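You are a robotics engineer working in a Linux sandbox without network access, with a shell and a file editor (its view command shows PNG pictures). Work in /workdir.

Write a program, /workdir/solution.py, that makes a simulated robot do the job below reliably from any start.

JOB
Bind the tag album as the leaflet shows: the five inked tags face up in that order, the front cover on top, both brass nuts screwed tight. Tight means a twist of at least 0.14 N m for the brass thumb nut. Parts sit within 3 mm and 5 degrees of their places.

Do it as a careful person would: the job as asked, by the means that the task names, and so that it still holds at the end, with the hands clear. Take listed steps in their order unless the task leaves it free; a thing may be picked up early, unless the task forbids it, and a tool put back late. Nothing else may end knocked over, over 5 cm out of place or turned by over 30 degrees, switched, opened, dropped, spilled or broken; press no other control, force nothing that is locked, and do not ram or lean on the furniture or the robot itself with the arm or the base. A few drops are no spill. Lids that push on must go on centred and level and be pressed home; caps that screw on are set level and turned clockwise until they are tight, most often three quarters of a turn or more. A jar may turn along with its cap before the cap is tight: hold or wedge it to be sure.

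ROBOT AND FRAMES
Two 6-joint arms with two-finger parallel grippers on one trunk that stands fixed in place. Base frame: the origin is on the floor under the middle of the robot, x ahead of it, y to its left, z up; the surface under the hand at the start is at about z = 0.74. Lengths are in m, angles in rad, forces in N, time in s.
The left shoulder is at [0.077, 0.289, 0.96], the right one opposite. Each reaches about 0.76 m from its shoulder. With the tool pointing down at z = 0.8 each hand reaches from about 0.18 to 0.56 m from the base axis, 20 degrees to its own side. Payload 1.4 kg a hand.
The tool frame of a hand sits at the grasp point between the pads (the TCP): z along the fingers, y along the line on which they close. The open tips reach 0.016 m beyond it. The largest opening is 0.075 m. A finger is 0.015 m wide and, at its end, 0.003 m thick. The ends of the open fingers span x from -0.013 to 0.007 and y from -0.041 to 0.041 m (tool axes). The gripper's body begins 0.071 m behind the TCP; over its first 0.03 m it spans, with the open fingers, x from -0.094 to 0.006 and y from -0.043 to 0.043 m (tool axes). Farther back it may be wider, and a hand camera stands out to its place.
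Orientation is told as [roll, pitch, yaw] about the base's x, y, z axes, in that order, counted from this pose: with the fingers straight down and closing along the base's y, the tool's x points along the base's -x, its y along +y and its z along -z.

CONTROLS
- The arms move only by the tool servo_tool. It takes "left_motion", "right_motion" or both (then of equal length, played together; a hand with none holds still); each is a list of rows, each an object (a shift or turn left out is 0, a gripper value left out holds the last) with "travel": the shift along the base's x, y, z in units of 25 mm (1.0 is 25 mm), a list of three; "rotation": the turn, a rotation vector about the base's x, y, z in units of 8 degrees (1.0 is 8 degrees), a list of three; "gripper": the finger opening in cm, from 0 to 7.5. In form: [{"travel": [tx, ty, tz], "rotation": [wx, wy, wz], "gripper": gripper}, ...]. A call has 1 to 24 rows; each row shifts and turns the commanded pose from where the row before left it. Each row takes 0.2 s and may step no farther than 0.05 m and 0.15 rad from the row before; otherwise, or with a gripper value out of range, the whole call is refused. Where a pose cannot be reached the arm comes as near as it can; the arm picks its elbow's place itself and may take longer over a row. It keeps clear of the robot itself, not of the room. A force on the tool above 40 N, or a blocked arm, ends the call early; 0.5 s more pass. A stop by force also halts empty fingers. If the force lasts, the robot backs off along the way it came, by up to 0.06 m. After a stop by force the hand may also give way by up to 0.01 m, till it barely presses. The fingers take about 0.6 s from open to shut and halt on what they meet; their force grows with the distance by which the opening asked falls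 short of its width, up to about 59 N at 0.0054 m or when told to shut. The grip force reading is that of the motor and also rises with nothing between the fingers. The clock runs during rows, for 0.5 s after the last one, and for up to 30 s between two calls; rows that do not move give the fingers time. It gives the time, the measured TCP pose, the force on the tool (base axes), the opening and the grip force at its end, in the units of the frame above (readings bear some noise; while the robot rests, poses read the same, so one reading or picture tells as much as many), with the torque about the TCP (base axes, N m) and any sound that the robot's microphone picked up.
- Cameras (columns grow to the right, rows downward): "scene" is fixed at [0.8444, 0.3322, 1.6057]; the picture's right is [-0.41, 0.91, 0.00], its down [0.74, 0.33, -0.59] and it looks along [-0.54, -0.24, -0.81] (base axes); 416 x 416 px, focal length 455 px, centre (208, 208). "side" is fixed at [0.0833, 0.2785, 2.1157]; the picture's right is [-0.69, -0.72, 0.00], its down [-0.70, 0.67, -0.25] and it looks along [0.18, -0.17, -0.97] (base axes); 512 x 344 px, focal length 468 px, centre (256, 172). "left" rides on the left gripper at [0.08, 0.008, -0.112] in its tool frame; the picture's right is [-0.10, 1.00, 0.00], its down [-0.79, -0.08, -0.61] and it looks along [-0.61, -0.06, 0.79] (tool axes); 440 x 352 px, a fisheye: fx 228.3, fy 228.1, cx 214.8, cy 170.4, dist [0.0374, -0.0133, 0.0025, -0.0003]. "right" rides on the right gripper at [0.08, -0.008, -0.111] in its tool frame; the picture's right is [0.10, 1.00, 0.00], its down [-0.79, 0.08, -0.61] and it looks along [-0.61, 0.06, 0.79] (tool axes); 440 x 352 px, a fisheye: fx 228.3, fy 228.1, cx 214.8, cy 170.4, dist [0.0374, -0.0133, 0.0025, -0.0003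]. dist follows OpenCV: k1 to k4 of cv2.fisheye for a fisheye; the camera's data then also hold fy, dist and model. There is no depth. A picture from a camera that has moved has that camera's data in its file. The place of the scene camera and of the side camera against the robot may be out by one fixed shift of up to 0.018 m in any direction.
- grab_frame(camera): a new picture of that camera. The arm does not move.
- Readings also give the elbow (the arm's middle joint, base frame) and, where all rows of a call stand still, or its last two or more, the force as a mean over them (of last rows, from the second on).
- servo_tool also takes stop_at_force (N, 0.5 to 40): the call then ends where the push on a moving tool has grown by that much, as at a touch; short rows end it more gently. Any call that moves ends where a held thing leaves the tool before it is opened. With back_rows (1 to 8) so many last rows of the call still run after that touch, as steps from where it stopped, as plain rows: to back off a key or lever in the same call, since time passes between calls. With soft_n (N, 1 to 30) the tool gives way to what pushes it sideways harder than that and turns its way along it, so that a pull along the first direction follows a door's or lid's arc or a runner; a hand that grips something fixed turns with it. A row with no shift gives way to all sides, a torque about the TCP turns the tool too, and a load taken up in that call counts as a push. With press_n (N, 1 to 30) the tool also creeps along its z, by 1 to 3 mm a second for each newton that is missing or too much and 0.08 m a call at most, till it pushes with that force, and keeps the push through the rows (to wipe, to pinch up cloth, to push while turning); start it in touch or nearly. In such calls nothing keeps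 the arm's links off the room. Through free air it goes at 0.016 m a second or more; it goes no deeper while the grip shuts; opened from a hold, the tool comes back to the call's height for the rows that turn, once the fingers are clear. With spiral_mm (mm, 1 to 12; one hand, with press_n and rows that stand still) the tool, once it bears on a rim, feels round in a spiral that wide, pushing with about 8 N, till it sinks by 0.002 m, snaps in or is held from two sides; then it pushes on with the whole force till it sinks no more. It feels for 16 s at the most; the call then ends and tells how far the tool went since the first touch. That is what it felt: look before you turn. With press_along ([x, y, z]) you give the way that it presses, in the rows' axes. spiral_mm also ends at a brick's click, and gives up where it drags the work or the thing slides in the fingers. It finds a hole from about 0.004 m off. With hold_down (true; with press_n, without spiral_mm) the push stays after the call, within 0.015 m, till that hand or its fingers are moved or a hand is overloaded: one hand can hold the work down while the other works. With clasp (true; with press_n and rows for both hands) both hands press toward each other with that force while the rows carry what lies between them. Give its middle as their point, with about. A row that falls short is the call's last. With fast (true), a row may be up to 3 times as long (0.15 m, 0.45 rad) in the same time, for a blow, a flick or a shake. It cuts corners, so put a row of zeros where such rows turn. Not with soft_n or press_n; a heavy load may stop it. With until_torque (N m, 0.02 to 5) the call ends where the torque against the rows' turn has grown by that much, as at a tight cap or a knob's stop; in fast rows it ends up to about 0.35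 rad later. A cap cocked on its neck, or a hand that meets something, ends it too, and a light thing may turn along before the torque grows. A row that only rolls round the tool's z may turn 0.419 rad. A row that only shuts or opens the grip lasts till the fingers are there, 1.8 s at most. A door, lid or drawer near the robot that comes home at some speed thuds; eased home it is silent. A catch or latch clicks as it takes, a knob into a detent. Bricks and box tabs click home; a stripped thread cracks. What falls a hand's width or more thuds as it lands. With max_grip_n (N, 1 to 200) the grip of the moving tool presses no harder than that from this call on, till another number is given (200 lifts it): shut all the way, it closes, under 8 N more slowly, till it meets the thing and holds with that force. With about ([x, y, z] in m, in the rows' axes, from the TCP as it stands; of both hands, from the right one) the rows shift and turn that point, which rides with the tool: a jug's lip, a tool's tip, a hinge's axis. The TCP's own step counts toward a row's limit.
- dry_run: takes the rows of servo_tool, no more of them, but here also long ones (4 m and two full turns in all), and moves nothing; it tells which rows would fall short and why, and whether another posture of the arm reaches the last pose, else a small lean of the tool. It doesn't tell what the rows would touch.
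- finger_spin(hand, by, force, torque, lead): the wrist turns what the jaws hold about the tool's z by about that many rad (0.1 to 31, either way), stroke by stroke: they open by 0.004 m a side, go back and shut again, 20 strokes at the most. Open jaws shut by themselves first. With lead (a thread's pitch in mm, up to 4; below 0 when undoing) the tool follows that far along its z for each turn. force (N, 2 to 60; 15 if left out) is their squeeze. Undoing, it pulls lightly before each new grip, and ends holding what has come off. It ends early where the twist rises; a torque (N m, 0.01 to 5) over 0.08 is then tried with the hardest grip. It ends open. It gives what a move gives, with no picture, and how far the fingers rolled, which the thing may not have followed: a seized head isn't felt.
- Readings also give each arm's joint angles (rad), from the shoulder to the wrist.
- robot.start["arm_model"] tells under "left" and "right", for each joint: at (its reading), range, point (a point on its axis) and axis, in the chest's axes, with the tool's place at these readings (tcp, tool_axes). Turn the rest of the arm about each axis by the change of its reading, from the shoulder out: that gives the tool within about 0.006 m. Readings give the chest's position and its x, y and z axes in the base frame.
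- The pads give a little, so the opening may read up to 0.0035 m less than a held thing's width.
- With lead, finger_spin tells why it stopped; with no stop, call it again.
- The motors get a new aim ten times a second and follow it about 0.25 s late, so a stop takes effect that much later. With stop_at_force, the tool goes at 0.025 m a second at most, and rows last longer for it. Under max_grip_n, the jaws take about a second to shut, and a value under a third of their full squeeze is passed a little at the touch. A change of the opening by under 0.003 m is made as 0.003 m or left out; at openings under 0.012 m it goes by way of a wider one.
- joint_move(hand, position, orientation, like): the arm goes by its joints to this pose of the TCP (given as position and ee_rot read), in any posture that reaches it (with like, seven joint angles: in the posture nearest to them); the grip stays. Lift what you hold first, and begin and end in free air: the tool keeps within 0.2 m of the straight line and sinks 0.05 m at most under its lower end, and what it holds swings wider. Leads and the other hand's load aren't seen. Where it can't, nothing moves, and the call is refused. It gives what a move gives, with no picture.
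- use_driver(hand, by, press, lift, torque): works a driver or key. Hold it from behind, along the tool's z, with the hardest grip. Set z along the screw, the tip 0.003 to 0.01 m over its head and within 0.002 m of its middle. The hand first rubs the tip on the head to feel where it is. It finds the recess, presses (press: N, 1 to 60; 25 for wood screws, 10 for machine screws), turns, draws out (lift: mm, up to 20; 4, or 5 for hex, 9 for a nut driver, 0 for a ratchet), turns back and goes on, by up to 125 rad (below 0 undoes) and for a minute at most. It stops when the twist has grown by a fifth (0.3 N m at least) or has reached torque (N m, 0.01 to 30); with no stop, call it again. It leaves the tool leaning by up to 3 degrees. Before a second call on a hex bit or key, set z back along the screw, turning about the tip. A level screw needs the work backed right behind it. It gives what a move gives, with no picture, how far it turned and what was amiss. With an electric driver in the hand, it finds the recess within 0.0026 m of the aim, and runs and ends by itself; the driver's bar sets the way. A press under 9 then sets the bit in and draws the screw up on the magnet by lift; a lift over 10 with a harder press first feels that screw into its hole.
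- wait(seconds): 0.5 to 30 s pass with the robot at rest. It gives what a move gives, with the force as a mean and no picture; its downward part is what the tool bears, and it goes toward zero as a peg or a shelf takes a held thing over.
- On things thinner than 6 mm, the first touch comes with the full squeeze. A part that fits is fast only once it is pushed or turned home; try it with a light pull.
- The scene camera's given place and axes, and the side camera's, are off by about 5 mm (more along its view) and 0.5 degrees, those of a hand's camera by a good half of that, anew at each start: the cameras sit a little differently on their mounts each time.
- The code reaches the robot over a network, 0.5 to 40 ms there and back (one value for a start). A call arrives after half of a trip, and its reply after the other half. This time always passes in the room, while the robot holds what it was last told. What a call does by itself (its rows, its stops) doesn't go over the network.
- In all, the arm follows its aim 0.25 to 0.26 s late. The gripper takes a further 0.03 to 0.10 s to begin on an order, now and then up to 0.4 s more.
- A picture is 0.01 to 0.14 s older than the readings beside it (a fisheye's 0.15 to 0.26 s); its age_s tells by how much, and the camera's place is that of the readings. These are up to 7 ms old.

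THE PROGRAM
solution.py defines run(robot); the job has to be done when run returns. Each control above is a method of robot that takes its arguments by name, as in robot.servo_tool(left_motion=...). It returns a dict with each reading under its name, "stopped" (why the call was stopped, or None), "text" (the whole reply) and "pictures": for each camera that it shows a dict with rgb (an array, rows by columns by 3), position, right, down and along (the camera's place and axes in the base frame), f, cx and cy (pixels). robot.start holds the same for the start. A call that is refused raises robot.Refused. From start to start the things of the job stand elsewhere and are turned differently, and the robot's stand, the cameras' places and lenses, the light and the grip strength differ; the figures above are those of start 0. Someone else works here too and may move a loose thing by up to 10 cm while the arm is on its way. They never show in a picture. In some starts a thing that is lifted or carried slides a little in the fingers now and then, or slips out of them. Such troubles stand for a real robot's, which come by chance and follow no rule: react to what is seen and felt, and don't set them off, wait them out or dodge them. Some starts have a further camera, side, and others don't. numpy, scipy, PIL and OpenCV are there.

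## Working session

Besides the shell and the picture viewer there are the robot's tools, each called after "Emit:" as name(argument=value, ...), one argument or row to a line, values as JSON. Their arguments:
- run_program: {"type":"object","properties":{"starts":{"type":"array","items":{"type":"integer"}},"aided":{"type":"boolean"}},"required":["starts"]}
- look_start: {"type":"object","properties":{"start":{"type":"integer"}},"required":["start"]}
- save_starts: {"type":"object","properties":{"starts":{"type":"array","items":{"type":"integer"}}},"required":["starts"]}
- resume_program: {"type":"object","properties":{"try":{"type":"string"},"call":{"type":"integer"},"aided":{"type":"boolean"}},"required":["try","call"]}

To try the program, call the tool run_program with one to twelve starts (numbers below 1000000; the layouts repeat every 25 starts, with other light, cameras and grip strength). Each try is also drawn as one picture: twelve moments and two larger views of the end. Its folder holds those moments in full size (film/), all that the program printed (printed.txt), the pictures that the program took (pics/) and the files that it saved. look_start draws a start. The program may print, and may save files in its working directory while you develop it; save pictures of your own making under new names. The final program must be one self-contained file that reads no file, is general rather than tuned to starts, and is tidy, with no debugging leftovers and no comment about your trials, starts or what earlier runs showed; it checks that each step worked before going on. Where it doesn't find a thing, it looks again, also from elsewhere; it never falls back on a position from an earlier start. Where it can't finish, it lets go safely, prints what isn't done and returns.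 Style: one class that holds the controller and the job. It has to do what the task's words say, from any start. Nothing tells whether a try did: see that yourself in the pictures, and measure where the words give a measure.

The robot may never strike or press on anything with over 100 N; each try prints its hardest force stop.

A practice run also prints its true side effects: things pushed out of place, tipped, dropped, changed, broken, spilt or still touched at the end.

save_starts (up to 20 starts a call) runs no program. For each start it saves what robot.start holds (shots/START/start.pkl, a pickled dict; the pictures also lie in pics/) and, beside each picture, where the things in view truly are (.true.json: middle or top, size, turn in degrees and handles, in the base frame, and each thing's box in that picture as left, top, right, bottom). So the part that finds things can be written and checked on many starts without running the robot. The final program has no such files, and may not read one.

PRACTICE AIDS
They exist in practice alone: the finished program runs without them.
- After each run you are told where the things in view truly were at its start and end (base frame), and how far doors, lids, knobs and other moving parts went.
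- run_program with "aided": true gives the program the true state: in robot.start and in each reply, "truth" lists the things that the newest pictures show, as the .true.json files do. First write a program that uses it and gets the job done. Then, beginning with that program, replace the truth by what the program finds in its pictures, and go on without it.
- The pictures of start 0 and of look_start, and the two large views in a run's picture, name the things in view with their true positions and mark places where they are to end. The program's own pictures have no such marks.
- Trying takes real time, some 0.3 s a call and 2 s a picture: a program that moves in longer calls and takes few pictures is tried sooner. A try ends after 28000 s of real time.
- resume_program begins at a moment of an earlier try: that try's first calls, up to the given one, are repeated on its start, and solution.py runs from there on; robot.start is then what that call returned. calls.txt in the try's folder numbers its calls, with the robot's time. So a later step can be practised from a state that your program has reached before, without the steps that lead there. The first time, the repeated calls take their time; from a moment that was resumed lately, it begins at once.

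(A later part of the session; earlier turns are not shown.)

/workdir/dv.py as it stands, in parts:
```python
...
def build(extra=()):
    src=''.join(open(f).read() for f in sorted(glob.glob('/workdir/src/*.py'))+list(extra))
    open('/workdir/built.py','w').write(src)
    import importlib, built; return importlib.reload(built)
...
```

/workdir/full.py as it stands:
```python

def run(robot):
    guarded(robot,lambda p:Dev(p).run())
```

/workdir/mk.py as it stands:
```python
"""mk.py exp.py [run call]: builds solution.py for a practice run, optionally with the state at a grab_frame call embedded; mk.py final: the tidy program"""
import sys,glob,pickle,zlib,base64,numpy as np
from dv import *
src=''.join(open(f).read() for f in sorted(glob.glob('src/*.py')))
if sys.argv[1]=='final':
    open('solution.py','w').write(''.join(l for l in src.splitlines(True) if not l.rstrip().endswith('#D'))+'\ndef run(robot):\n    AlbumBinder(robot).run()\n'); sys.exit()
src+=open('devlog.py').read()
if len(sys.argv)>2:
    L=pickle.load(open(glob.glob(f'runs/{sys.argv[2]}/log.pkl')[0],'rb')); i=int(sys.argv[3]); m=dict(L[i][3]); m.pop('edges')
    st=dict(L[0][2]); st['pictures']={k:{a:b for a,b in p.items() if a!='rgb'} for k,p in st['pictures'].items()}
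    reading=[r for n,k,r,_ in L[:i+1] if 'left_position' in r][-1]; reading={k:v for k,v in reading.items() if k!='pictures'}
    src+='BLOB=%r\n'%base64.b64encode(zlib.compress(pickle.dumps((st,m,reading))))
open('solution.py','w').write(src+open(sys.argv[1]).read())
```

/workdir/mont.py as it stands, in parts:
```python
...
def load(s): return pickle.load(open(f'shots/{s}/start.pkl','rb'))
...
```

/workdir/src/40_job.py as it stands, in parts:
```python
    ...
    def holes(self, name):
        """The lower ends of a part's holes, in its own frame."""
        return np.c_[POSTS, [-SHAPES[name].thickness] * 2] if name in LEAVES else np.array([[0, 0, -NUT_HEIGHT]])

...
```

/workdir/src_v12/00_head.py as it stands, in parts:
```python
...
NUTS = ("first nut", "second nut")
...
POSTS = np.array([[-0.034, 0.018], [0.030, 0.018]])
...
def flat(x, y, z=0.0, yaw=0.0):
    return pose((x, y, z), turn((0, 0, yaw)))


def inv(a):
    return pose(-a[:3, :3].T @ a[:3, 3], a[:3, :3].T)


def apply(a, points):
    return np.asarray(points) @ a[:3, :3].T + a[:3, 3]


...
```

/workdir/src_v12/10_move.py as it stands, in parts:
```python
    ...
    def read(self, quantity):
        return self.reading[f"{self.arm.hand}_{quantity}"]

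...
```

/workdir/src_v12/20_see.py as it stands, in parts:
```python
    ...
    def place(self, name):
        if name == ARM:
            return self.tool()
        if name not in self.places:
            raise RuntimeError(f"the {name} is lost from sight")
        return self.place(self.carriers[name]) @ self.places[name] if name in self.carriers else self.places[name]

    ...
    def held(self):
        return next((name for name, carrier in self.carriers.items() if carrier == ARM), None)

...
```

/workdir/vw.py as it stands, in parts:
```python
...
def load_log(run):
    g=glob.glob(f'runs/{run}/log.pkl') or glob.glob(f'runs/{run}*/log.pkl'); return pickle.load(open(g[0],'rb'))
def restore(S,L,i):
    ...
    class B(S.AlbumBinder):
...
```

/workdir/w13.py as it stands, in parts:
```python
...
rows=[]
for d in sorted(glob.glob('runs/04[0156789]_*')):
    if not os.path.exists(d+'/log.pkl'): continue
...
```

Emit:
run_program(
  starts=[124,125,126,127,128,129,130,131,132,133,134,135],
)

```text
start 124: the program ran to its end; ended at 1240 s after 833 calls; force stops 0; side effects: none; picture: runs/050_start124/film.png
truly, at the start (base frame, m): album back middle [0.438, 0.072, 0.755], turned -43.0 degrees; blue album tag middle [0.448, 0.354, 0.757], turned -91.0 degrees; green album tag middle [0.586, 0.351, 0.757], turned -91.0 degrees; yellow album tag middle [0.447, 0.268, 0.757], turned -91.0 degrees; orange album tag middle [0.45, 0.44, 0.757], turned -91.0 degrees; pink album tag middle [0.441, -0.067, 0.757], turned -87.0 degrees; album front cover middle [0.445, -0.153, 0.758], turned -87.0 degrees; brass thumb nut middle [0.553, -0.068, 0.754], turned 93.0 degrees; brass thumb nut middle [0.557, -0.138, 0.754], turned 93.0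 degrees; album tag board middle [0.51, 0.353, 0.748], turned -91.0 degrees; album cover board middle [0.507, -0.15, 0.748], turned -87.0 degrees
truly, at the end (base frame, m): album back middle [0.4, 0.095, 0.755], turned -118.0 degrees; blue album tag middle [0.4, 0.094, 0.747], turned -119.0 degrees; green album tag middle [0.4, 0.095, 0.749], turned -118.0 degrees; yellow album tag middle [0.4, 0.094, 0.752], turned -118.0 degrees; orange album tag middle [0.4, 0.095, 0.754], turned -118.0 degrees; pink album tag middle [0.4, 0.095, 0.757], turned -118.0 degrees; album front cover middle [0.4, 0.095, 0.76], turned -118.0 degrees; brass thumb nut middle [0.435, 0.096, 0.769], turned 37.0 degrees; brass thumb nut middle [0.379, 0.127, 0.769], turned 61.0 degrees; album tag board middle [0.51, 0.353, 0.748], turned -91.0 degrees; album cover board middle [0.507, -0.15, 0.748], turned -87.0 degrees
The album is bound and both nuts are tight.

start 125: the program ran to its end; ended at 1323 s after 889 calls; force stops 0; side effects: none; picture: runs/050_start125/film.png
truly, at the start (base frame, m): album back middle [0.459, -0.012, 0.755], turned 113.0 degrees; blue album tag middle [0.346, 0.252, 0.757], turned -86.0 degrees; green album tag middle [0.483, 0.263, 0.757], turned -86.0 degrees; yellow album tag middle [0.352, 0.167, 0.757], turned -86.0 degrees; orange album tag middle [0.339, 0.338, 0.757], turned -86.0 degrees; pink album tag middle [0.363, -0.149, 0.757], turned -101.0 degrees; album front cover middle [0.347, -0.234, 0.758], turned -101.0 degrees; brass thumb nut middle [0.49, -0.189, 0.754], turned 150.0 degrees; brass thumb nut middle [0.458, -0.246, 0.754], turned 79.0 degrees; album tag board middle [0.407, 0.257, 0.748],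 turned -86.0 degrees; album cover board middle [0.407, -0.246, 0.748], turned -101.0 degrees; album leaflet middle [0.725, 0.075, 0.873], turned -94.0 degrees
truly, at the end (base frame, m): album back middle [0.375, -0.017, 0.755], turned -129.0 degrees; blue album tag middle [0.375, -0.016, 0.747], turned -129.0 degrees; green album tag middle [0.375, -0.017, 0.749], turned -130.0 degrees; yellow album tag middle [0.375, -0.017, 0.752], turned -130.0 degrees; orange album tag middle [0.375, -0.017, 0.754], turned -130.0 degrees; pink album tag middle [0.374, -0.017, 0.757], turned -130.0 degrees; album front cover middle [0.375, -0.016, 0.76], turned -129.0 degrees; brass thumb nut middle [0.36, 0.019, 0.769], turned 96.0 degrees; brass thumb nut middle [0.41, -0.022, 0.769], turned 30.0 degrees; album tag board middle [0.407, 0.257, 0.748], turned -86.0 degrees; album cover board middle [0.407, -0.246, 0.748], turned -101.0 degrees
Mishap: the second nut is not where it was.
The album is bound and both nuts are tight.

start 126: the program ran to its end; ended at 1262 s after 859 calls; force stops 0; side effects: none; picture: runs/050_start126/film.png
truly, at the start (base frame, m): album back middle [0.489, 0.073, 0.755], turned -8.0 degrees; blue album tag middle [0.488, 0.315, 0.757], turned -90.0 degrees; green album tag middle [0.626, 0.315, 0.757], turned -90.0 degrees; yellow album tag middle [0.488, 0.229, 0.757], turned -90.0 degrees; orange album tag middle [0.488, 0.401, 0.757], turned -90.0 degrees; pink album tag middle [0.491, -0.118, 0.757], turned -79.0 degrees; album front cover middle [0.508, -0.202, 0.758], turned -79.0 degrees; brass thumb nut middle [0.602, -0.102, 0.754], turned 101.0 degrees; brass thumb nut middle [0.616, -0.171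, 0.754], turned 101.0 degrees; album tag board middle [0.55, 0.315, 0.748], turned -90.0 degrees; album cover board middle [0.569, -0.19, 0.748], turned -79.0 degrees
truly, at the end (base frame, m): album back middle [0.426, 0.1, 0.755], turned -99.0 degrees; blue album tag middle [0.426, 0.1, 0.747], turned -98.0 degrees; green album tag middle [0.426, 0.1, 0.749], turned -98.0 degrees; yellow album tag middle [0.426, 0.1, 0.752], turned -98.0 degrees; orange album tag middle [0.426, 0.1, 0.754], turned -98.0 degrees; pink album tag middle [0.426, 0.1, 0.757], turned -98.0 degrees; album front cover middle [0.426, 0.1, 0.76], turned -98.0 degrees; brass thumb nut middle [0.459, 0.113, 0.769], turned 71.0 degrees; brass thumb nut middle [0.395, 0.122, 0.769], turned 87.0 degrees; album tag board middle [0.55, 0.315, 0.748], turned -90.0 degrees; album cover board middle [0.569, -0.19, 0.748], turned -79.0 degrees
The album is bound and both nuts are tight.

start 127: the program ran to its end; ended at 1159 s after 783 calls; force stops 0; side effects: none; picture: runs/050_start127/film.png
truly, at the start (base frame, m): album back middle [0.394, 0.023, 0.755], turned -46.0 degrees; blue album tag middle [0.36, 0.294, 0.757], turned -103.0 degrees; green album tag middle [0.495, 0.263, 0.757], turned -103.0 degrees; yellow album tag middle [0.341, 0.21, 0.757], turned -103.0 degrees; orange album tag middle [0.379, 0.378, 0.757], turned -103.0 degrees; pink album tag middle [0.359, -0.132, 0.757], turned -97.0 degrees; album front cover middle [0.348, -0.217, 0.758], turned -97.0 degrees; brass thumb nut middle [0.469, -0.152, 0.754], turned 83.0 degrees; brass thumb nut middle [0.46, -0.222, 0.754], turned 83.0 degrees; album tag board middle [0.421, 0.28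, 0.748], turned -103.0 degrees; album cover board middle [0.409, -0.225, 0.748], turned -97.0 degrees
truly, at the end (base frame, m): album back middle [0.385, 0.016, 0.755], turned -155.0 degrees; blue album tag middle [0.385, 0.016, 0.747], turned -155.0 degrees; green album tag middle [0.385, 0.016, 0.749], turned -155.0 degrees; yellow album tag middle [0.385, 0.016, 0.752], turned -155.0 degrees; orange album tag middle [0.385, 0.017, 0.754], turned -155.0 degrees; pink album tag middle [0.385, 0.017, 0.757], turned -155.0 degrees; album front cover middle [0.385, 0.016, 0.76], turned -155.0 degrees; brass thumb nut middle [0.387, 0.055, 0.769], turned 3.0 degrees; brass thumb nut middle [0.414, -0.003, 0.769], turned 27.0 degrees; album tag board middle [0.421, 0.28, 0.748], turned -103.0 degrees; album cover board middle [0.409, -0.225, 0.748], turned -97.0 degrees
The album is bound and both nuts are tight.

start 128: the program ran to its end; ended at 1260 s after 840 calls; force stops 0; side effects: none; picture: runs/050_start128/film.png
truly, at the start (base frame, m): album back middle [0.485, 0.03, 0.755], turned -139.0 degrees; blue album tag middle [0.35, 0.269, 0.757], turned -92.0 degrees; green album tag middle [0.488, 0.263, 0.757], turned -92.0 degrees; yellow album tag middle [0.346, 0.183, 0.757], turned -92.0 degrees; orange album tag middle [0.353, 0.355, 0.757], turned -92.0 degrees; pink album tag middle [0.365, -0.101, 0.757], turned -96.0 degrees; album front cover middle [0.355, -0.186, 0.758], turned -96.0 degrees; brass thumb nut middle [0.475, -0.119, 0.754], turned 84.0 degrees; brass thumb nut middle [0.468, -0.188, 0.754], turned 84.0 degrees; album tag board middle [0.412, 0.267, 0.748], turned -92.0 degrees; album cover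 board middle [0.417, -0.193, 0.748], turned -96.0 degrees
truly, at the end (base frame, m): album back middle [0.396, 0.027, 0.755], turned -91.0 degrees; blue album tag middle [0.396, 0.027, 0.747], turned -91.0 degrees; green album tag middle [0.396, 0.028, 0.749], turned -91.0 degrees; yellow album tag middle [0.396, 0.028, 0.752], turned -91.0 degrees; orange album tag middle [0.396, 0.028, 0.754], turned -91.0 degrees; pink album tag middle [0.396, 0.028, 0.757], turned -91.0 degrees; album front cover middle [0.396, 0.028, 0.76], turned -91.0 degrees; brass thumb nut middle [0.427, 0.045, 0.769], turned 61.0 degrees; brass thumb nut middle [0.363, 0.046, 0.769], turned 80.0 degrees; album tag board middle [0.412, 0.267, 0.748], turned -92.0 degrees; album cover board middle [0.417, -0.193, 0.748], turned -96.0 degrees
The album is bound and both nuts are tight.

start 129: the program ran to its end; ended at 1322 s after 912 calls; force stops 0; side effects: none; picture: runs/050_start129/film.png
truly, at the start (base frame, m): album back middle [0.462, -0.103, 0.755], turned 89.0 degrees; blue album tag middle [0.44, 0.213, 0.757], turned -88.0 degrees; green album tag middle [0.578, 0.217, 0.757], turned -88.0 degrees; yellow album tag middle [0.443, 0.127, 0.757], turned -88.0 degrees; orange album tag middle [0.438, 0.299, 0.757], turned -88.0 degrees; pink album tag middle [0.416, -0.256, 0.757], turned -85.0 degrees; album front cover middle [0.424, -0.342, 0.758], turned -85.0 degrees; brass thumb nut middle [0.515, -0.24, 0.754], turned -104.0 degrees; brass thumb nut middle [0.532, -0.306, 0.754], turned 80.0 degrees; album cover board middle [0.486, -0.336, 0.748], turned -85.0 degrees; album tag board middle [0.502, 0.215, 0.748], turned -88.0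 degrees
truly, at the end (base frame, m): album back middle [0.371, -0.035, 0.755], turned -97.0 degrees; blue album tag middle [0.371, -0.036, 0.747], turned -97.0 degrees; green album tag middle [0.371, -0.035, 0.749], turned -97.0 degrees; yellow album tag middle [0.371, -0.035, 0.752], turned -97.0 degrees; orange album tag middle [0.371, -0.035, 0.754], turned -97.0 degrees; pink album tag middle [0.371, -0.035, 0.756], turned -97.0 degrees; album front cover middle [0.371, -0.035, 0.76], turned -97.0 degrees; brass thumb nut middle [0.34, -0.013, 0.769], turned -127.0 degrees; brass thumb nut middle [0.403, -0.021, 0.769], turned 44.0 degrees; album cover board middle [0.486, -0.336, 0.748], turned -85.0 degrees; album tag board middle [0.502, 0.215, 0.748], turned -88.0 degrees
Mishap: the first nut is not where it was.
The album is bound and both nuts are tight.

start 130: the program ran to its end; ended at 1177 s after 768 calls; force stops 0; side effects: none; picture: runs/050_start130/film.png
truly, at the start (base frame, m): album back middle [0.394, -0.055, 0.755], turned -101.0 degrees; blue album tag middle [0.348, 0.189, 0.757], turned -79.0 degrees; green album tag middle [0.483, 0.217, 0.757], turned -79.0 degrees; yellow album tag middle [0.365, 0.105, 0.757], turned -79.0 degrees; orange album tag middle [0.331, 0.274, 0.757], turned -79.0 degrees; pink album tag middle [0.37, -0.242, 0.757], turned -97.0 degrees; album front cover middle [0.36, -0.327, 0.758], turned -97.0 degrees; brass thumb nut middle [0.481, -0.261, 0.754], turned 83.0 degrees; brass thumb nut middle [0.483, -0.315, 0.754], turned 160.0 degrees; album cover board middle [0.422, -0.335, 0.748], turned -97.0 degrees; album tag board middle [0.408, 0.202, 0.748], turned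 -79.0 degrees; album leaflet middle [0.696, -0.079, 0.873], turned -85.0 degrees
truly, at the end (base frame, m): album back middle [0.377, -0.049, 0.755], turned -119.0 degrees; blue album tag middle [0.377, -0.049, 0.747], turned -119.0 degrees; green album tag middle [0.378, -0.049, 0.749], turned -119.0 degrees; yellow album tag middle [0.377, -0.049, 0.752], turned -119.0 degrees; orange album tag middle [0.377, -0.049, 0.754], turned -119.0 degrees; pink album tag middle [0.377, -0.049, 0.757], turned -119.0 degrees; album front cover middle [0.377, -0.049, 0.76], turned -119.0 degrees; brass thumb nut middle [0.356, -0.017, 0.769], turned 61.0 degrees; brass thumb nut middle [0.412, -0.048, 0.769], turned 137.0 degrees; album cover board middle [0.422, -0.335, 0.748], turned -97.0 degrees; album tag board middle [0.408, 0.202, 0.748], turned -79.0 degrees
The album is bound and both nuts are tight.

start 131: the program ran to its end; ended at 1569 s after 1100 calls; force stops 0; side effects: none; picture: runs/050_start131/film.png
truly, at the start (base frame, m): album back middle [0.321, 0.014, 0.755], turned 68.0 degrees; blue album tag middle [0.31, 0.25, 0.757], turned -90.0 degrees; green album tag middle [0.448, 0.249, 0.757], turned -90.0 degrees; yellow album tag middle [0.31, 0.164, 0.757], turned -90.0 degrees; orange album tag middle [0.311, 0.336, 0.757], turned -90.0 degrees; pink album tag middle [0.335, -0.189, 0.757], turned -89.0 degrees; album front cover middle [0.336, -0.275, 0.758], turned -89.0 degrees; brass thumb nut middle [0.447, -0.193, 0.754], turned 91.0 degrees; brass thumb nut middle [0.448, -0.263, 0.754], turned 91.0 degrees; album tag board middle [0.372, 0.25, 0.748], turned -90.0 degrees; album cover board middle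 [0.398, -0.274, 0.748], turned -89.0 degrees; album leaflet middle [0.664, 0.106, 0.873], turned -77.0 degrees
truly, at the end (base frame, m): album back middle [0.378, -0.021, 0.755], turned -106.0 degrees; blue album tag middle [0.377, -0.021, 0.747], turned -106.0 degrees; green album tag middle [0.378, -0.021, 0.749], turned -106.0 degrees; yellow album tag middle [0.378, -0.021, 0.752], turned -106.0 degrees; orange album tag middle [0.378, -0.021, 0.754], turned -106.0 degrees; pink album tag middle [0.378, -0.021, 0.757], turned -106.0 degrees; album front cover middle [0.378, -0.021, 0.76], turned -106.0 degrees; brass thumb nut middle [0.35, 0.006, 0.769], turned 79.0 degrees; brass thumb nut middle [0.412, -0.012, 0.769], turned -139.0 degrees; album tag board middle [0.372, 0.25, 0.748], turned -90.0 degrees; album cover board middle [0.398, -0.274, 0.748], turned -89.0 degrees; album leaflet middle [0.664, 0.106, 0.873], turned -77.0 degrees
Mishap: the right arm stopped early (stopped in row 4 (right hand): the held thing left the tool; the commanded pose is now the measured one).
Mishap: the hand does not come to rest at the first nut.
Mishap: the second nut does not go onto the posts.
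The album is bound and both nuts are tight.

start 132: the program ran to its end; ended at 1456 s after 983 calls; force stops 0; side effects: none; picture: runs/050_start132/film.png
truly, at the start (base frame, m): album back middle [0.495, -0.047, 0.755], turned 106.0 degrees; blue album tag middle [0.509, 0.211, 0.757], turned -89.0 degrees; green album tag middle [0.647, 0.213, 0.757], turned -89.0 degrees; yellow album tag middle [0.51, 0.125, 0.757], turned -89.0 degrees; orange album tag middle [0.507, 0.297, 0.757], turned -89.0 degrees; pink album tag middle [0.523, -0.247, 0.757], turned -87.0 degrees; album front cover middle [0.526, -0.333, 0.758], turned -87.0 degrees; brass thumb nut middle [0.635, -0.248, 0.754], turned 93.0 degrees; brass thumb nut middle [0.638, -0.318, 0.754], turned 93.0 degrees; album cover board middle [0.588, -0.33, 0.748], turned -87.0 degrees; album tag board middle [0.571, 0.212, 0.748], turned -89.0 degrees
truly, at the end (base frame, m): album back middle [0.422, -0.082, 0.755], turned -131.0 degrees; blue album tag middle [0.422, -0.082, 0.747], turned -131.0 degrees; green album tag middle [0.422, -0.082, 0.749], turned -131.0 degrees; yellow album tag middle [0.422, -0.082, 0.752], turned -131.0 degrees; orange album tag middle [0.422, -0.082, 0.754], turned -131.0 degrees; pink album tag middle [0.422, -0.082, 0.756], turned -131.0 degrees; album front cover middle [0.422, -0.082, 0.76], turned -131.0 degrees; brass thumb nut middle [0.456, -0.089, 0.769], turned 21.0 degrees; brass thumb nut middle [0.408, -0.046, 0.769], turned 140.0 degrees; album tag board middle [0.571, 0.212, 0.748], turned -89.0 degrees; album cover board middle [0.588, -0.33, 0.748], turned -87.0 degrees
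Mishap: the first nut does not go onto the posts.
The album is bound and both nuts are tight.

start 133: the program ran to its end; ended at 1227 s after 804 calls; force stops 0; side effects: none; picture: runs/050_start133/film.png
truly, at the start (base frame, m): album back middle [0.411, 0.06, 0.755], turned 80.0 degrees; blue album tag middle [0.345, 0.259, 0.757], turned -86.0 degrees; green album tag middle [0.483, 0.268, 0.757], turned -86.0 degrees; yellow album tag middle [0.35, 0.174, 0.757], turned -86.0 degrees; orange album tag middle [0.339, 0.345, 0.757], turned -86.0 degrees; pink album tag middle [0.372, -0.163, 0.757], turned -89.0 degrees; album front cover middle [0.374, -0.249, 0.758], turned -89.0 degrees; brass thumb nut middle [0.485, -0.167, 0.754], turned 91.0 degrees; brass thumb nut middle [0.491, -0.218, 0.754], turned 152.0 degrees; album tag board middle [0.407, 0.263, 0.748], turned -86.0 degrees; album cover board middle [0.436, -0.248, 0.748], turned -89.0 degrees; album leaflet middle [0.726, -0.038, 0.873], turned -91.0 degrees
truly, at the end (base frame, m): album back middle [0.385, -0.031, 0.755], turned -137.0 degrees; blue album tag middle [0.385, -0.031, 0.747], turned -137.0 degrees; green album tag middle [0.385, -0.031, 0.749], turned -137.0 degrees; yellow album tag middle [0.384, -0.031, 0.752], turned -137.0 degrees; orange album tag middle [0.384, -0.031, 0.754], turned -137.0 degrees; pink album tag middle [0.384, -0.031, 0.757], turned -137.0 degrees; album front cover middle [0.385, -0.031, 0.76], turned -137.0 degrees; brass thumb nut middle [0.418, -0.041, 0.769], turned 31.0 degrees; brass thumb nut middle [0.375, 0.006, 0.769], turned 94.0 degrees; album tag board middle [0.407, 0.263, 0.748], turned -86.0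 degrees; album cover board middle [0.436, -0.248, 0.748], turned -89.0 degrees
The album is bound and both nuts are tight.

start 134: the program ran to its end; ended at 1271 s after 860 calls; force stops 0; side effects: none; picture: runs/050_start134/film.png
truly, at the start (base frame, m): album back middle [0.548, 0.065, 0.755], turned 122.0 degrees; blue album tag middle [0.457, 0.311, 0.757], turned -86.0 degrees; green album tag middle [0.595, 0.32, 0.757], turned -86.0 degrees; yellow album tag middle [0.462, 0.225, 0.757], turned -86.0 degrees; orange album tag middle [0.451, 0.397, 0.757], turned -86.0 degrees; pink album tag middle [0.468, -0.113, 0.757], turned -108.0 degrees; album front cover middle [0.441, -0.195, 0.758], turned -108.0 degrees; brass thumb nut middle [0.572, -0.154, 0.754], turned 72.0 degrees; brass thumb nut middle [0.551, -0.22, 0.754], turned 72.0 degrees; album cover board middle [0.5, -0.214, 0.748], turned -108.0 degrees; album tag board middle [0.519, 0.315, 0.748], turned -86.0 degrees
truly, at the end (base frame, m): album back middle [0.36, 0.009, 0.755], turned -110.0 degrees; blue album tag middle [0.36, 0.009, 0.747], turned -110.0 degrees; green album tag middle [0.359, 0.009, 0.749], turned -110.0 degrees; yellow album tag middle [0.359, 0.01, 0.752], turned -110.0 degrees; orange album tag middle [0.359, 0.01, 0.754], turned -110.0 degrees; pink album tag middle [0.359, 0.01, 0.757], turned -110.0 degrees; album front cover middle [0.359, 0.01, 0.76], turned -110.0 degrees; brass thumb nut middle [0.334, 0.038, 0.769], turned 38.0 degrees; brass thumb nut middle [0.394, 0.016, 0.769], turned 37.0 degrees; album cover board middle [0.5, -0.214, 0.748], turned -108.0 degrees; album tag board middle [0.519, 0.315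, 0.748], turned -86.0 degrees
Mishap: the second nut is not where it was.
The album is bound and both nuts are tight.

start 135: the program ran to its end; ended at 1431 s after 988 calls; force stops 0; side effects: none; picture: runs/050_start135/film.png
truly, at the start (base frame, m): album back middle [0.338, 0.039, 0.755], turned 64.0 degrees; blue album tag middle [0.349, 0.258, 0.757], turned -85.0 degrees; green album tag middle [0.487, 0.269, 0.757], turned -85.0 degrees; yellow album tag middle [0.356, 0.172, 0.757], turned -85.0 degrees; orange album tag middle [0.343, 0.344, 0.757], turned -85.0 degrees; pink album tag middle [0.358, -0.155, 0.757], turned -87.0 degrees; album front cover middle [0.363, -0.241, 0.758], turned -87.0 degrees; brass thumb nut middle [0.485, -0.159, 0.754], turned -46.0 degrees; brass thumb nut middle [0.474, -0.225, 0.754], turned 93.0 degrees; album tag board middle [0.411, 0.263, 0.748], turned -85.0 degrees; album cover board middle [0.425, -0.238, 0.748], turned -87.0 degrees; album leaflet middle [0.689, 0.008, 0.873], turned -93.0 degrees
truly, at the end (base frame, m): album back middle [0.359, -0.03, 0.755], turned -135.0 degrees; blue album tag middle [0.358, -0.03, 0.747], turned -134.0 degrees; green album tag middle [0.358, -0.03, 0.749], turned -135.0 degrees; yellow album tag middle [0.359, -0.03, 0.752], turned -135.0 degrees; orange album tag middle [0.359, -0.03, 0.754], turned -135.0 degrees; pink album tag middle [0.359, -0.03, 0.757], turned -135.0 degrees; album front cover middle [0.359, -0.03, 0.76], turned -135.0 degrees; brass thumb nut middle [0.393, -0.039, 0.769], turned -110.0 degrees; brass thumb nut middle [0.347, 0.006, 0.769], turned -56.0 degrees; album tag board middle [0.411, 0.263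, 0.748], turned -85.0 degrees; album cover board middle [0.425, -0.238, 0.748], turned -87.0 degrees
Mishap: the first nut does not go onto the posts.
The album is bound and both nuts are tight.
```

```bash
cd /workdir; for r in 042 043 050; do echo == $r; cat runs/${r}_*/printed.txt | grep Mishap | sed 's/(stopped in row [0-9]*//; s/first\|second//' | cut -c1-90 | sort | uniq -c; done; for r in 040 041 048 049; do echo $r $(cat runs/${r}_*/notes.txt | grep -c " pull ") $(cat runs/${r}_*/notes.txt | grep " pull " | awk '$NF<3' | wc -l) $(cat runs/${r}_*/notes.txt | grep -c "nut does not go"); done
```

```text
== 042
      1 Mishap: the  nut is not where it was.
      2 Mishap: the left arm stopped early  (left hand): the held thing left the tool; the command
== 043
      9 Mishap: the  nut does not go onto the posts.
      3 Mishap: the  nut is not where it was.
      1 Mishap: the album back is not where it was.
      1 Mishap: the hand does not come to rest at the blue tag.
      1 Mishap: the hand does not come to rest at the green tag.
      1 Mishap: the hand does not come to rest at the orange tag.
      1 Mishap: the hand does not come to rest at the yellow tag.
      2 Mishap: the left arm stopped early  (left hand): the held thing left the tool; the command
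      1 Mishap: the pink tag does not go onto the posts.
      4 Mishap: the right arm stopped early  (right hand): the held thing left the tool; the comma
== 050
      3 Mishap: the  nut does not go onto the posts.
      3 Mishap: the  nut is not where it was.
      1 Mishap: the hand does not come to rest at the  nut.
      1 Mishap: the right arm stopped early  (right hand): the held thing left the tool; the comma
040 22 7 2
041 29 24 0
048 16 9 1
049 19 13 1
```

View /workdir/runs/050_start131/film.png

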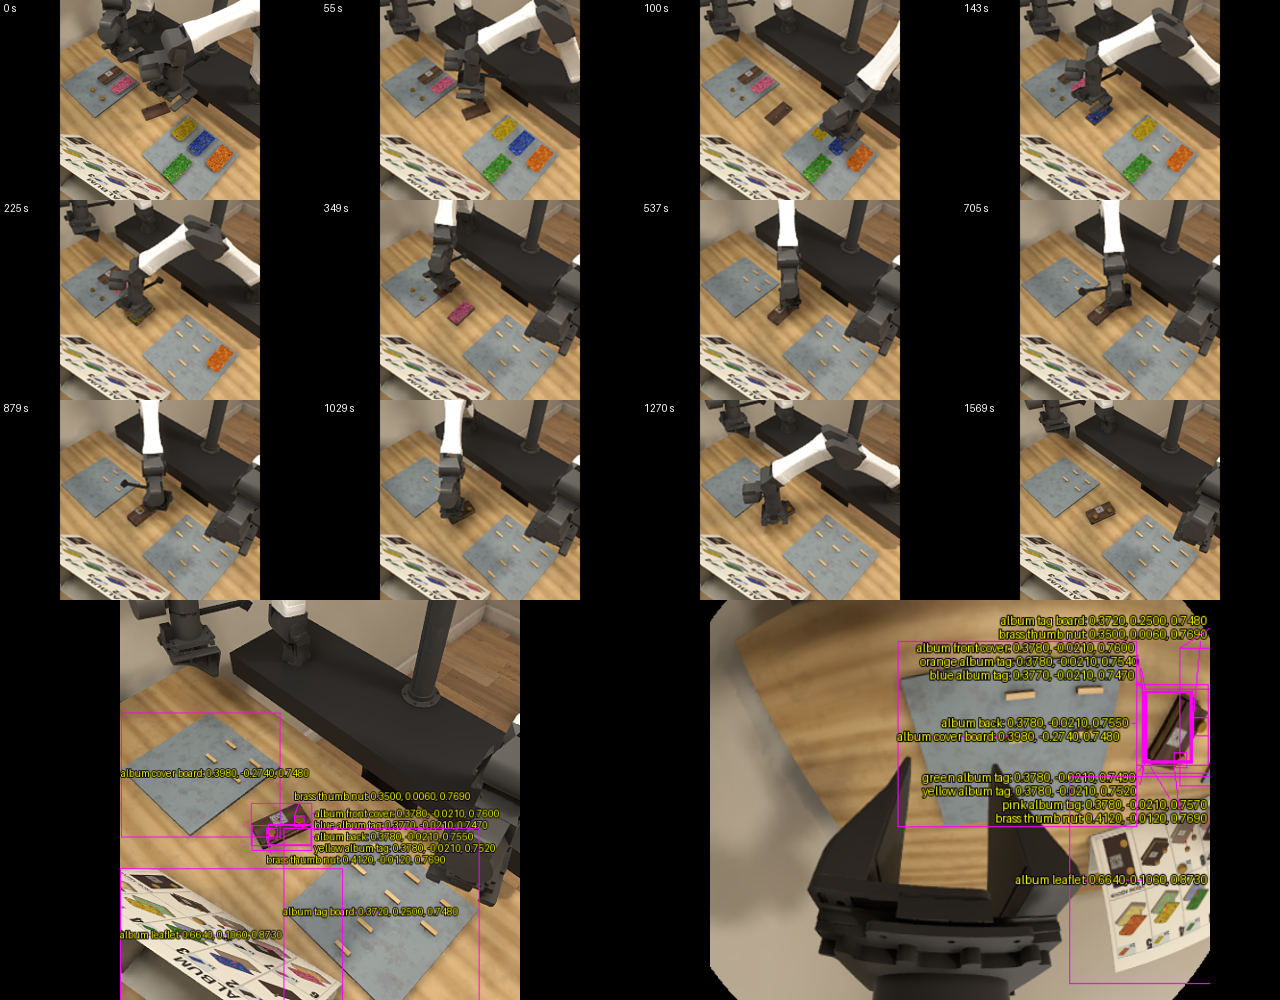

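```bash
cd /workdir && export OMP_NUM_THREADS=1 && cat > w14.py <<'E'
from vw import *; import os
S=build()
for d in sorted(glob.glob('runs/04[0156789]_*')):
    if not os.path.exists(d+'/log.pkl'): continue
    N=[l.split() for l in open(d+'/notes.txt')]
    if not any('nut does not go' in ' '.join(w) for w in N): continue
    L=pickle.load(open(d+'/log.pkl','rb')); print(d)
    for k,w in enumerate(N):
        if len(w)>4 and w[3]=='pull':
            lw=[x for x in N[:k] if len(x)>3 and x[3]=='lower'][-1]; i=int(lw[0])
            b,v,m=restore(S,L,i); n=b.held(); T=[t for j in (i,i-1) for t in L[j][2].get('truth',[])]
            back=[t for t in T if t['name']=='album back'][0]; B=S.flat(*back['centre'],np.radians(back['yaw']))
            est=S.inv(b.place(S.BACK))@b.place(n); post=S.POSTS[S.NUTS.index(n)]
            nut=min([t for t in T if 'nut' in t['name']],key=lambda t:np.linalg.norm(np.array(t['centre'])-b.place(n)[:3,3]))
            c=[S.apply(S.inv(B@S.flat(0,0,0,a)),nut['centre'])[:2] for a in np.arange(4)*np.pi/2]; c=min(c,key=lambda x:np.linalg.norm(x-post))
            print('  ',i,w[2],n[:3],'gain',w[-1],'est hole',np.round(1000*(S.apply(est,b.holes(n))[0]-[*post,.0242]),1),'est tilt %.0f'%np.degrees(np.arccos(est[2,2])),'| true off',np.round(1000*(c-post),1),'z',nut['centre'][2],'tilt',nut['tilt'],'width',b.read('width'))
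E
python w14.py
```

```text
runs/040_start22
   576 r fir gain 7.0 est hole [ 2.2  3.9 10.1] est tilt 3 | true off [2.4 4.6] z 0.785 tilt 1 width 0.0189
   734 r fir gain 7.6 est hole [ 2.4  4.  10.1] est tilt 1 | true off [2.3 4.8] z 0.785 tilt 1 width 0.0189
   772 r fir gain 8.0 est hole [-0.4 -0.2  9.2] est tilt 1 | true off [-0.6 -1. ] z 0.785 tilt 1 width 0.0189
   793 r fir gain 6.8 est hole [-1.4 -1.1  9.5] est tilt 1 | true off [-0.9 -1.6] z 0.785 tilt 1 width 0.0189
   806 r fir gain 6.5 est hole [-1.4 -1.   9.1] est tilt 1 | true off [-0.9 -1.6] z 0.785 tilt 1 width 0.0189
   835 r fir gain 6.7 est hole [-3.3 -3.   9.4] est tilt 1 | true off [-2.8 -2.8] z 0.785 tilt 1 width 0.0189
   860 r fir gain 7.0 est hole [-5.2 -6.3  9.3] est tilt 1 | true off [-4.9 -7.3] z 0.785 tilt 3 width 0.0189
   1116 r fir gain 7.5 est hole [1.2 2.1 9. ] est tilt 1 | true off [0.9 1. ] z 0.785 tilt 1 width 0.0189
   1139 r fir gain 6.2 est hole [0.4 0.5 6.7] est tilt 2 | true off [-0.8 -0.7] z 0.787 tilt 35 width 0.0189
   1164 r fir gain 9.2 est hole [-2.  -3.2  6.8] est tilt 2 | true off [-3.2 -5. ] z 0.787 tilt 34 width 0.0189
   1179 r fir gain 9.1 est hole [-0.8 -2.5  6.7] est tilt 1 | true off [-2.3 -3.9] z 0.787 tilt 33 width 0.0189
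   1198 r fir gain 9.1 est hole [-3.5 -4.8  7. ] est tilt 0 | true off [-4.  -6.2] z 0.787 tilt 32 width 0.0186
   1234 r fir gain 7.3 est hole [-2.8 -7.2  7.2] est tilt 1 | true off [-2.9 -8.7] z 0.787 tilt 30 width 0.0186
runs/046_start7
   676 r sec gain 4.9 est hole [ 0.9  0.5 -2.7] est tilt 1 | true off [1.1 1.4] z 0.774 tilt 19 width 0.0192
   690 r sec gain 8.3 est hole [ 0.9  0.4 -2.5] est tilt 1 | true off [1.1 1.4] z 0.774 tilt 19 width 0.0192
   706 r sec gain 7.6 est hole [ 0.7  0.5 -2.7] est tilt 1 | true off [1.1 1.4] z 0.774 tilt 17 width 0.0192
   723 r sec gain 7.6 est hole [ 0.8  0.4 -1.7] est tilt 0 | true off [1.1 1.4] z 0.775 tilt 17 width 0.0192
   738 r sec gain 7.0 est hole [ 1.   1.1 -1.5] est tilt 1 | true off [1.1 2.4] z 0.775 tilt 17 width 0.0192
   753 r sec gain 6.5 est hole [ 1.1 -0.5 -1.4] est tilt 0 | true off [1.  0.4] z 0.775 tilt 16 width 0.0192
   798 r sec gain -0.1 est hole [-0.7 -0.6 -2. ] est tilt 0 | true off [-0.  -0.5] z 0.773 tilt 0 width 0.0192
runs/046_start8
   810 r fir gain 8.8 est hole [ 6.   6.4 -3.5] est tilt 1 | true off [5.2 5.5] z 0.775 tilt 17 width 0.0187
   824 r fir gain 7.3 est hole [6.3 3.2 3.8] est tilt 1 | true off [5.  1.5] z 0.783 tilt 22 width 0.0187
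   839 r fir gain 7.0 est hole [-2.  -1.5  2.4] est tilt 0 | true off [-3.3 -3. ] z 0.781 tilt 23 width 0.0187
   856 r fir gain 7.2 est hole [3.7 2.2 2.1] est tilt 1 | true off [2.9 0.7] z 0.781 tilt 22 width 0.0187
   867 r fir gain 7.5 est hole [-3.9 -1.7 -0.7] est tilt 1 | true off [-4.8 -2.6] z 0.778 tilt 24 width 0.0187
   874 r fir gain 7.4 est hole [-1.8 -2.6 -0.4] est tilt 0 | true off [-2.8 -2.7] z 0.778 tilt 23 width 0.0187
   923 r fir gain 1.0 est hole [-0.1  0.4 -2.6] est tilt 1 | true off [-0.6  0.1] z 0.773 tilt 0 width 0.0188
runs/048_start17
   387 r fir gain 5.8 est hole [ 4.1  5.7 -2.6] est tilt 1 | true off [7.  6.4] z 0.772 tilt 86 width 0.0192
   406 r fir gain 6.2 est hole [ 4.6  4.9 -2.4] est tilt 1 | true off [6.7 5.5] z 0.772 tilt 86 width 0.0189
   419 r fir gain 5.7 est hole [1.4 1.1 5.2] est tilt 1 | true off [3.8 1.3] z 0.779 tilt 84 width 0.0189
   432 r fir gain 7.1 est hole [1.5 1.3 5.2] est tilt 1 | true off [2.9 1.4] z 0.779 tilt 84 width 0.0189
   449 r fir gain 5.8 est hole [-1.4 -0.1  5.6] est tilt 2 | true off [1.8 0.5] z 0.78 tilt 84 width 0.0189
   460 r fir gain 7.3 est hole [-7.4 -9.2 -1.2] est tilt 1 | true off [-4.3 -9. ] z 0.772 tilt 82 width 0.0189
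   582 r fir gain 1.9 est hole [ 0.3  1.7 -2.7] est tilt 1 | true off [1.  0.2] z 0.773 tilt 0 width 0.0186
   1002 r sec gain -0.0 est hole [ 0.1  0.1 -2.9] est tilt 1 | true off [-0.  0.] z 0.773 tilt 0 width 0.0186
runs/049_start10
   415 r fir gain 0.2 est hole [ 0.   0.2 -2.4] est tilt 0 | true off [0.3 0.6] z 0.773 tilt 0 width 0.019
   752 r sec gain 9.8 est hole [-0.6 -1.1 -1.7] est tilt 1 | true off [-0.8 -4.2] z 0.777 tilt 0 width 0.019
   765 r sec gain 6.8 est hole [-0.3 -1.8 -1.8] est tilt 1 | true off [-0.8 -4.2] z 0.776 tilt 1 width 0.019
   774 r sec gain 8.9 est hole [-0.3 -2.8 -1.7] est tilt 1 | true off [-0.7 -5.7] z 0.776 tilt 0 width 0.019
   783 r sec gain 9.4 est hole [ 0.1  0.8 -1.7] est tilt 0 | true off [-0.1 -2.1] z 0.776 tilt 1 width 0.019
   793 r sec gain 7.3 est hole [-1.7 -0.9 -1.7] est tilt 0 | true off [-1.5 -3.6] z 0.777 tilt 1 width 0.019
   803 r sec gain 7.9 est hole [ 0.9 -0.9 -1.6] est tilt 1 | true off [ 0.6 -4.2] z 0.777 tilt 0 width 0.019
   881 r sec gain 0.2 est hole [ 0.   0.  -2.6] est tilt 1 | true off [0.2 0.6] z 0.773 tilt 0 width 0.0189
```

```bash
cd /workdir && export OMP_NUM_THREADS=1 && python mk.py full.py
```

```text
(no output)
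```

Emit:
run_program(
  starts=[131,132,135],
  aided=true,
)

```text
start 131: the program ran to its end; ended at 1251 s after 845 calls; force stops 0; side effects: none; picture: runs/051_start131/film.png
truly, at the start (base frame, m): album back middle [0.321, 0.014, 0.755], turned 68.0 degrees; blue album tag middle [0.31, 0.25, 0.757], turned -90.0 degrees; green album tag middle [0.448, 0.249, 0.757], turned -90.0 degrees; yellow album tag middle [0.31, 0.164, 0.757], turned -90.0 degrees; orange album tag middle [0.311, 0.336, 0.757], turned -90.0 degrees; pink album tag middle [0.335, -0.189, 0.757], turned -89.0 degrees; album front cover middle [0.336, -0.275, 0.758], turned -89.0 degrees; brass thumb nut middle [0.447, -0.193, 0.754], turned 91.0 degrees; brass thumb nut middle [0.448, -0.263, 0.754], turned 91.0 degrees; album tag board middle [0.372, 0.25, 0.748], turned -90.0 degrees; album cover board middle [0.398, -0.274, 0.748], turned -89.0 degrees; album leaflet middle [0.664, 0.106, 0.873], turned -77.0 degrees
truly, at the end (base frame, m): album back middle [0.381, -0.006, 0.755], turned -118.0 degrees; blue album tag middle [0.381, -0.007, 0.747], turned -118.0 degrees; green album tag middle [0.38, -0.007, 0.749], turned -118.0 degrees; yellow album tag middle [0.38, -0.007, 0.752], turned -118.0 degrees; orange album tag middle [0.38, -0.007, 0.754], turned -118.0 degrees; pink album tag middle [0.38, -0.006, 0.757], turned -118.0 degrees; album front cover middle [0.381, -0.006, 0.76], turned -118.0 degrees; brass thumb nut middle [0.416, -0.005, 0.769], turned 57.0 degrees; brass thumb nut middle [0.359, 0.025, 0.769], turned 62.0 degrees; album tag board middle [0.372, 0.25, 0.748], turned -90.0 degrees; album cover board middle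 [0.398, -0.274, 0.748], turned -89.0 degrees; album leaflet middle [0.664, 0.106, 0.873], turned -77.0 degrees
The album is bound and both nuts are tight.
calls 846 pictures 363 cpu 61

start 132: the program ran to its end; ended at 1352 s after 906 calls; force stops 0; side effects: none; picture: runs/051_start132/film.png
truly, at the start (base frame, m): album back middle [0.495, -0.047, 0.755], turned 106.0 degrees; blue album tag middle [0.509, 0.211, 0.757], turned -89.0 degrees; green album tag middle [0.647, 0.213, 0.757], turned -89.0 degrees; yellow album tag middle [0.51, 0.125, 0.757], turned -89.0 degrees; orange album tag middle [0.507, 0.297, 0.757], turned -89.0 degrees; pink album tag middle [0.523, -0.247, 0.757], turned -87.0 degrees; album front cover middle [0.526, -0.333, 0.758], turned -87.0 degrees; brass thumb nut middle [0.635, -0.248, 0.754], turned 93.0 degrees; brass thumb nut middle [0.638, -0.318, 0.754], turned 93.0 degrees; album cover board middle [0.588, -0.33, 0.748], turned -87.0 degrees; album tag board middle [0.571, 0.212, 0.748], turned -89.0 degrees
truly, at the end (base frame, m): album back middle [0.428, -0.096, 0.755], turned -108.0 degrees; blue album tag middle [0.428, -0.096, 0.747], turned -107.0 degrees; green album tag middle [0.428, -0.096, 0.749], turned -107.0 degrees; yellow album tag middle [0.428, -0.096, 0.752], turned -107.0 degrees; orange album tag middle [0.429, -0.096, 0.754], turned -108.0 degrees; pink album tag middle [0.429, -0.096, 0.757], turned -108.0 degrees; album front cover middle [0.428, -0.096, 0.76], turned -108.0 degrees; brass thumb nut middle [0.401, -0.069, 0.769], turned 54.0 degrees; brass thumb nut middle [0.462, -0.088, 0.769], turned 62.0 degrees; album tag board middle [0.571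, 0.212, 0.748], turned -89.0 degrees; album cover board middle [0.588, -0.33, 0.748], turned -87.0 degrees
Mishap: the first nut is not where it was.
The album is bound and both nuts are tight.
calls 907 pictures 387 cpu 61

start 135: the program ran to its end; ended at 1269 s after 847 calls; force stops 0; side effects: none; picture: runs/051_start135/film.png
truly, at the start (base frame, m): album back middle [0.338, 0.039, 0.755], turned 64.0 degrees; blue album tag middle [0.349, 0.258, 0.757], turned -85.0 degrees; green album tag middle [0.487, 0.269, 0.757], turned -85.0 degrees; yellow album tag middle [0.356, 0.172, 0.757], turned -85.0 degrees; orange album tag middle [0.343, 0.344, 0.757], turned -85.0 degrees; pink album tag middle [0.358, -0.155, 0.757], turned -87.0 degrees; album front cover middle [0.363, -0.241, 0.758], turned -87.0 degrees; brass thumb nut middle [0.485, -0.159, 0.754], turned -46.0 degrees; brass thumb nut middle [0.474, -0.225, 0.754], turned 93.0 degrees; album tag board middle [0.411, 0.263, 0.748], turned -85.0 degrees; album cover board middle [0.425, -0.238, 0.748], turned -87.0 degrees; album leaflet middle [0.689, 0.008, 0.873], turned -93.0 degrees
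truly, at the end (base frame, m): album back middle [0.372, -0.03, 0.755], turned -102.0 degrees; blue album tag middle [0.372, -0.031, 0.747], turned -102.0 degrees; green album tag middle [0.372, -0.031, 0.749], turned -102.0 degrees; yellow album tag middle [0.372, -0.03, 0.752], turned -102.0 degrees; orange album tag middle [0.372, -0.03, 0.754], turned -102.0 degrees; pink album tag middle [0.372, -0.03, 0.757], turned -102.0 degrees; album front cover middle [0.372, -0.03, 0.76], turned -102.0 degrees; brass thumb nut middle [0.342, -0.006, 0.769], turned -70.0 degrees; brass thumb nut middle [0.405, -0.019, 0.769], turned 66.0 degrees; album cover board middle [0.425, -0.238, 0.748], turned -87.0 degrees; album tag board middle [0.411, 0.263, 0.748], turned -85.0 degrees
The album is bound and both nuts are tight.
calls 848 pictures 362 cpu 61
```

```bash
cd /workdir && export OMP_NUM_THREADS=1; grep -h " pull " runs/051_*/notes.txt | cut -c1-90; cat pz.py; sed -n 300,330p runs/050_start135/calls.txt | cut -c1-160; ls runs/050_start135/pics | head -5; ls runs/050_start135/pics | wc -l
```

```text
342 414s r pull -1.8 [45.   0.1 45.   0.1] 0.1
597 838s r pull -2.3 [54.  0. 54.  0.] 0.0
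347 430s r pull -3.3 [40.   0.4 40.   0.4] 0.4
690 961s r pull -1.6 [43.   0.2 43.   0.2] 0.2
313 384s r pull -2.5 [44.  0. 44.  0.] 0.0
620 872s r pull -2.2 [53.   0.1 53.   0.1] 0.1
"""pz.py RUN calls [x0,y0,x1,y1] [scale] [cols]: crops of a final-build run's pictures -> v/a.png"""
import sys,glob,cv2,numpy as np
run=sys.argv[1]; fs={int(f.split('/')[-1].split('_')[0]):f for f in glob.glob(f'runs/{run}/pics/*_*.png') if 'scene' not in f and 'side' not in f}
ids=[]
for p in sys.argv[2].split(','):
    if '-' in p:
        a,b,*k=map(int,p.split('-')); ids+=[i for i in sorted(fs) if a<=i<=b][::k[0] if k else 1]
    else: ids.append(min(fs,key=lambda i:abs(i-int(p))))
x0,y0,x1,y1=map(int,sys.argv[3].split(',')) if len(sys.argv)>3 else (120,60,320,240); s=float(sys.argv[4]) if len(sys.argv)>4 else 1.3; c=int(sys.argv[5]) if len(sys.argv)>5 else 6
ims=[]
for i in ids:
    im=cv2.resize((255*(cv2.imread(fs[i])[y0:y1,x0:x1]/255.)**.75).astype(np.uint8),None,fx=s,fy=s,interpolation=cv2.INTER_CUBIC); cv2.putText(im,str(i),(3,14),0,.5,(0,255,255),1); ims.append(im)
ims+=[ims[0]*0]*(-len(ims)%c); cv2.imwrite('v/a.png',np.vstack([np.hstack(ims[k:k+c]) for k in range(0,len(ims),c)]))
300 359.0 s servo_tool
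301 359.0 s grab_frame
302 361.2 s servo_tool
303 361.2 s grab_frame
304 363.4 s servo_tool
305 363.5 s grab_frame
306 365.3 s servo_tool
307 365.3 s grab_frame
308 367.3 s servo_tool
309 367.3 s grab_frame
310 369.5 s servo_tool
311 369.5 s grab_frame
312 371.5 s servo_tool
313 371.5 s grab_frame
314 373.5 s servo_tool
315 373.6 s grab_frame
316 375.6 s servo_tool
317 375.6 s grab_frame
318 377.8 s servo_tool
319 377.8 s grab_frame
320 379.7 s servo_tool
321 381.4 s servo_tool
322 381.4 s grab_frame
323 383.0 s servo_tool
324 383.0 s grab_frame
325 385.2 s servo_tool
326 385.3 s grab_frame
327 387.5 s servo_tool
328 387.5 s grab_frame
329 389.4 s servo_tool
330 391.1 s servo_tool
000_left.json
000_left.png
000_right.json
000_right.png
000_scene.json
842
```

```bash
cd /workdir && python pz.py 050_start135 290-440-4 140,70,300,220 1.35 6 && cp v/a.png v/b.png && python pz.py 050_start132 310-470-4 140,70,300,220 1.35 6 && python - <<'E'
import cv2,numpy as np
a=cv2.imread('v/a.png');b=cv2.imread('v/b.png');cv2.imwrite('v/a.png',np.vstack([b,a]))
E
```

```text
(no output)
```

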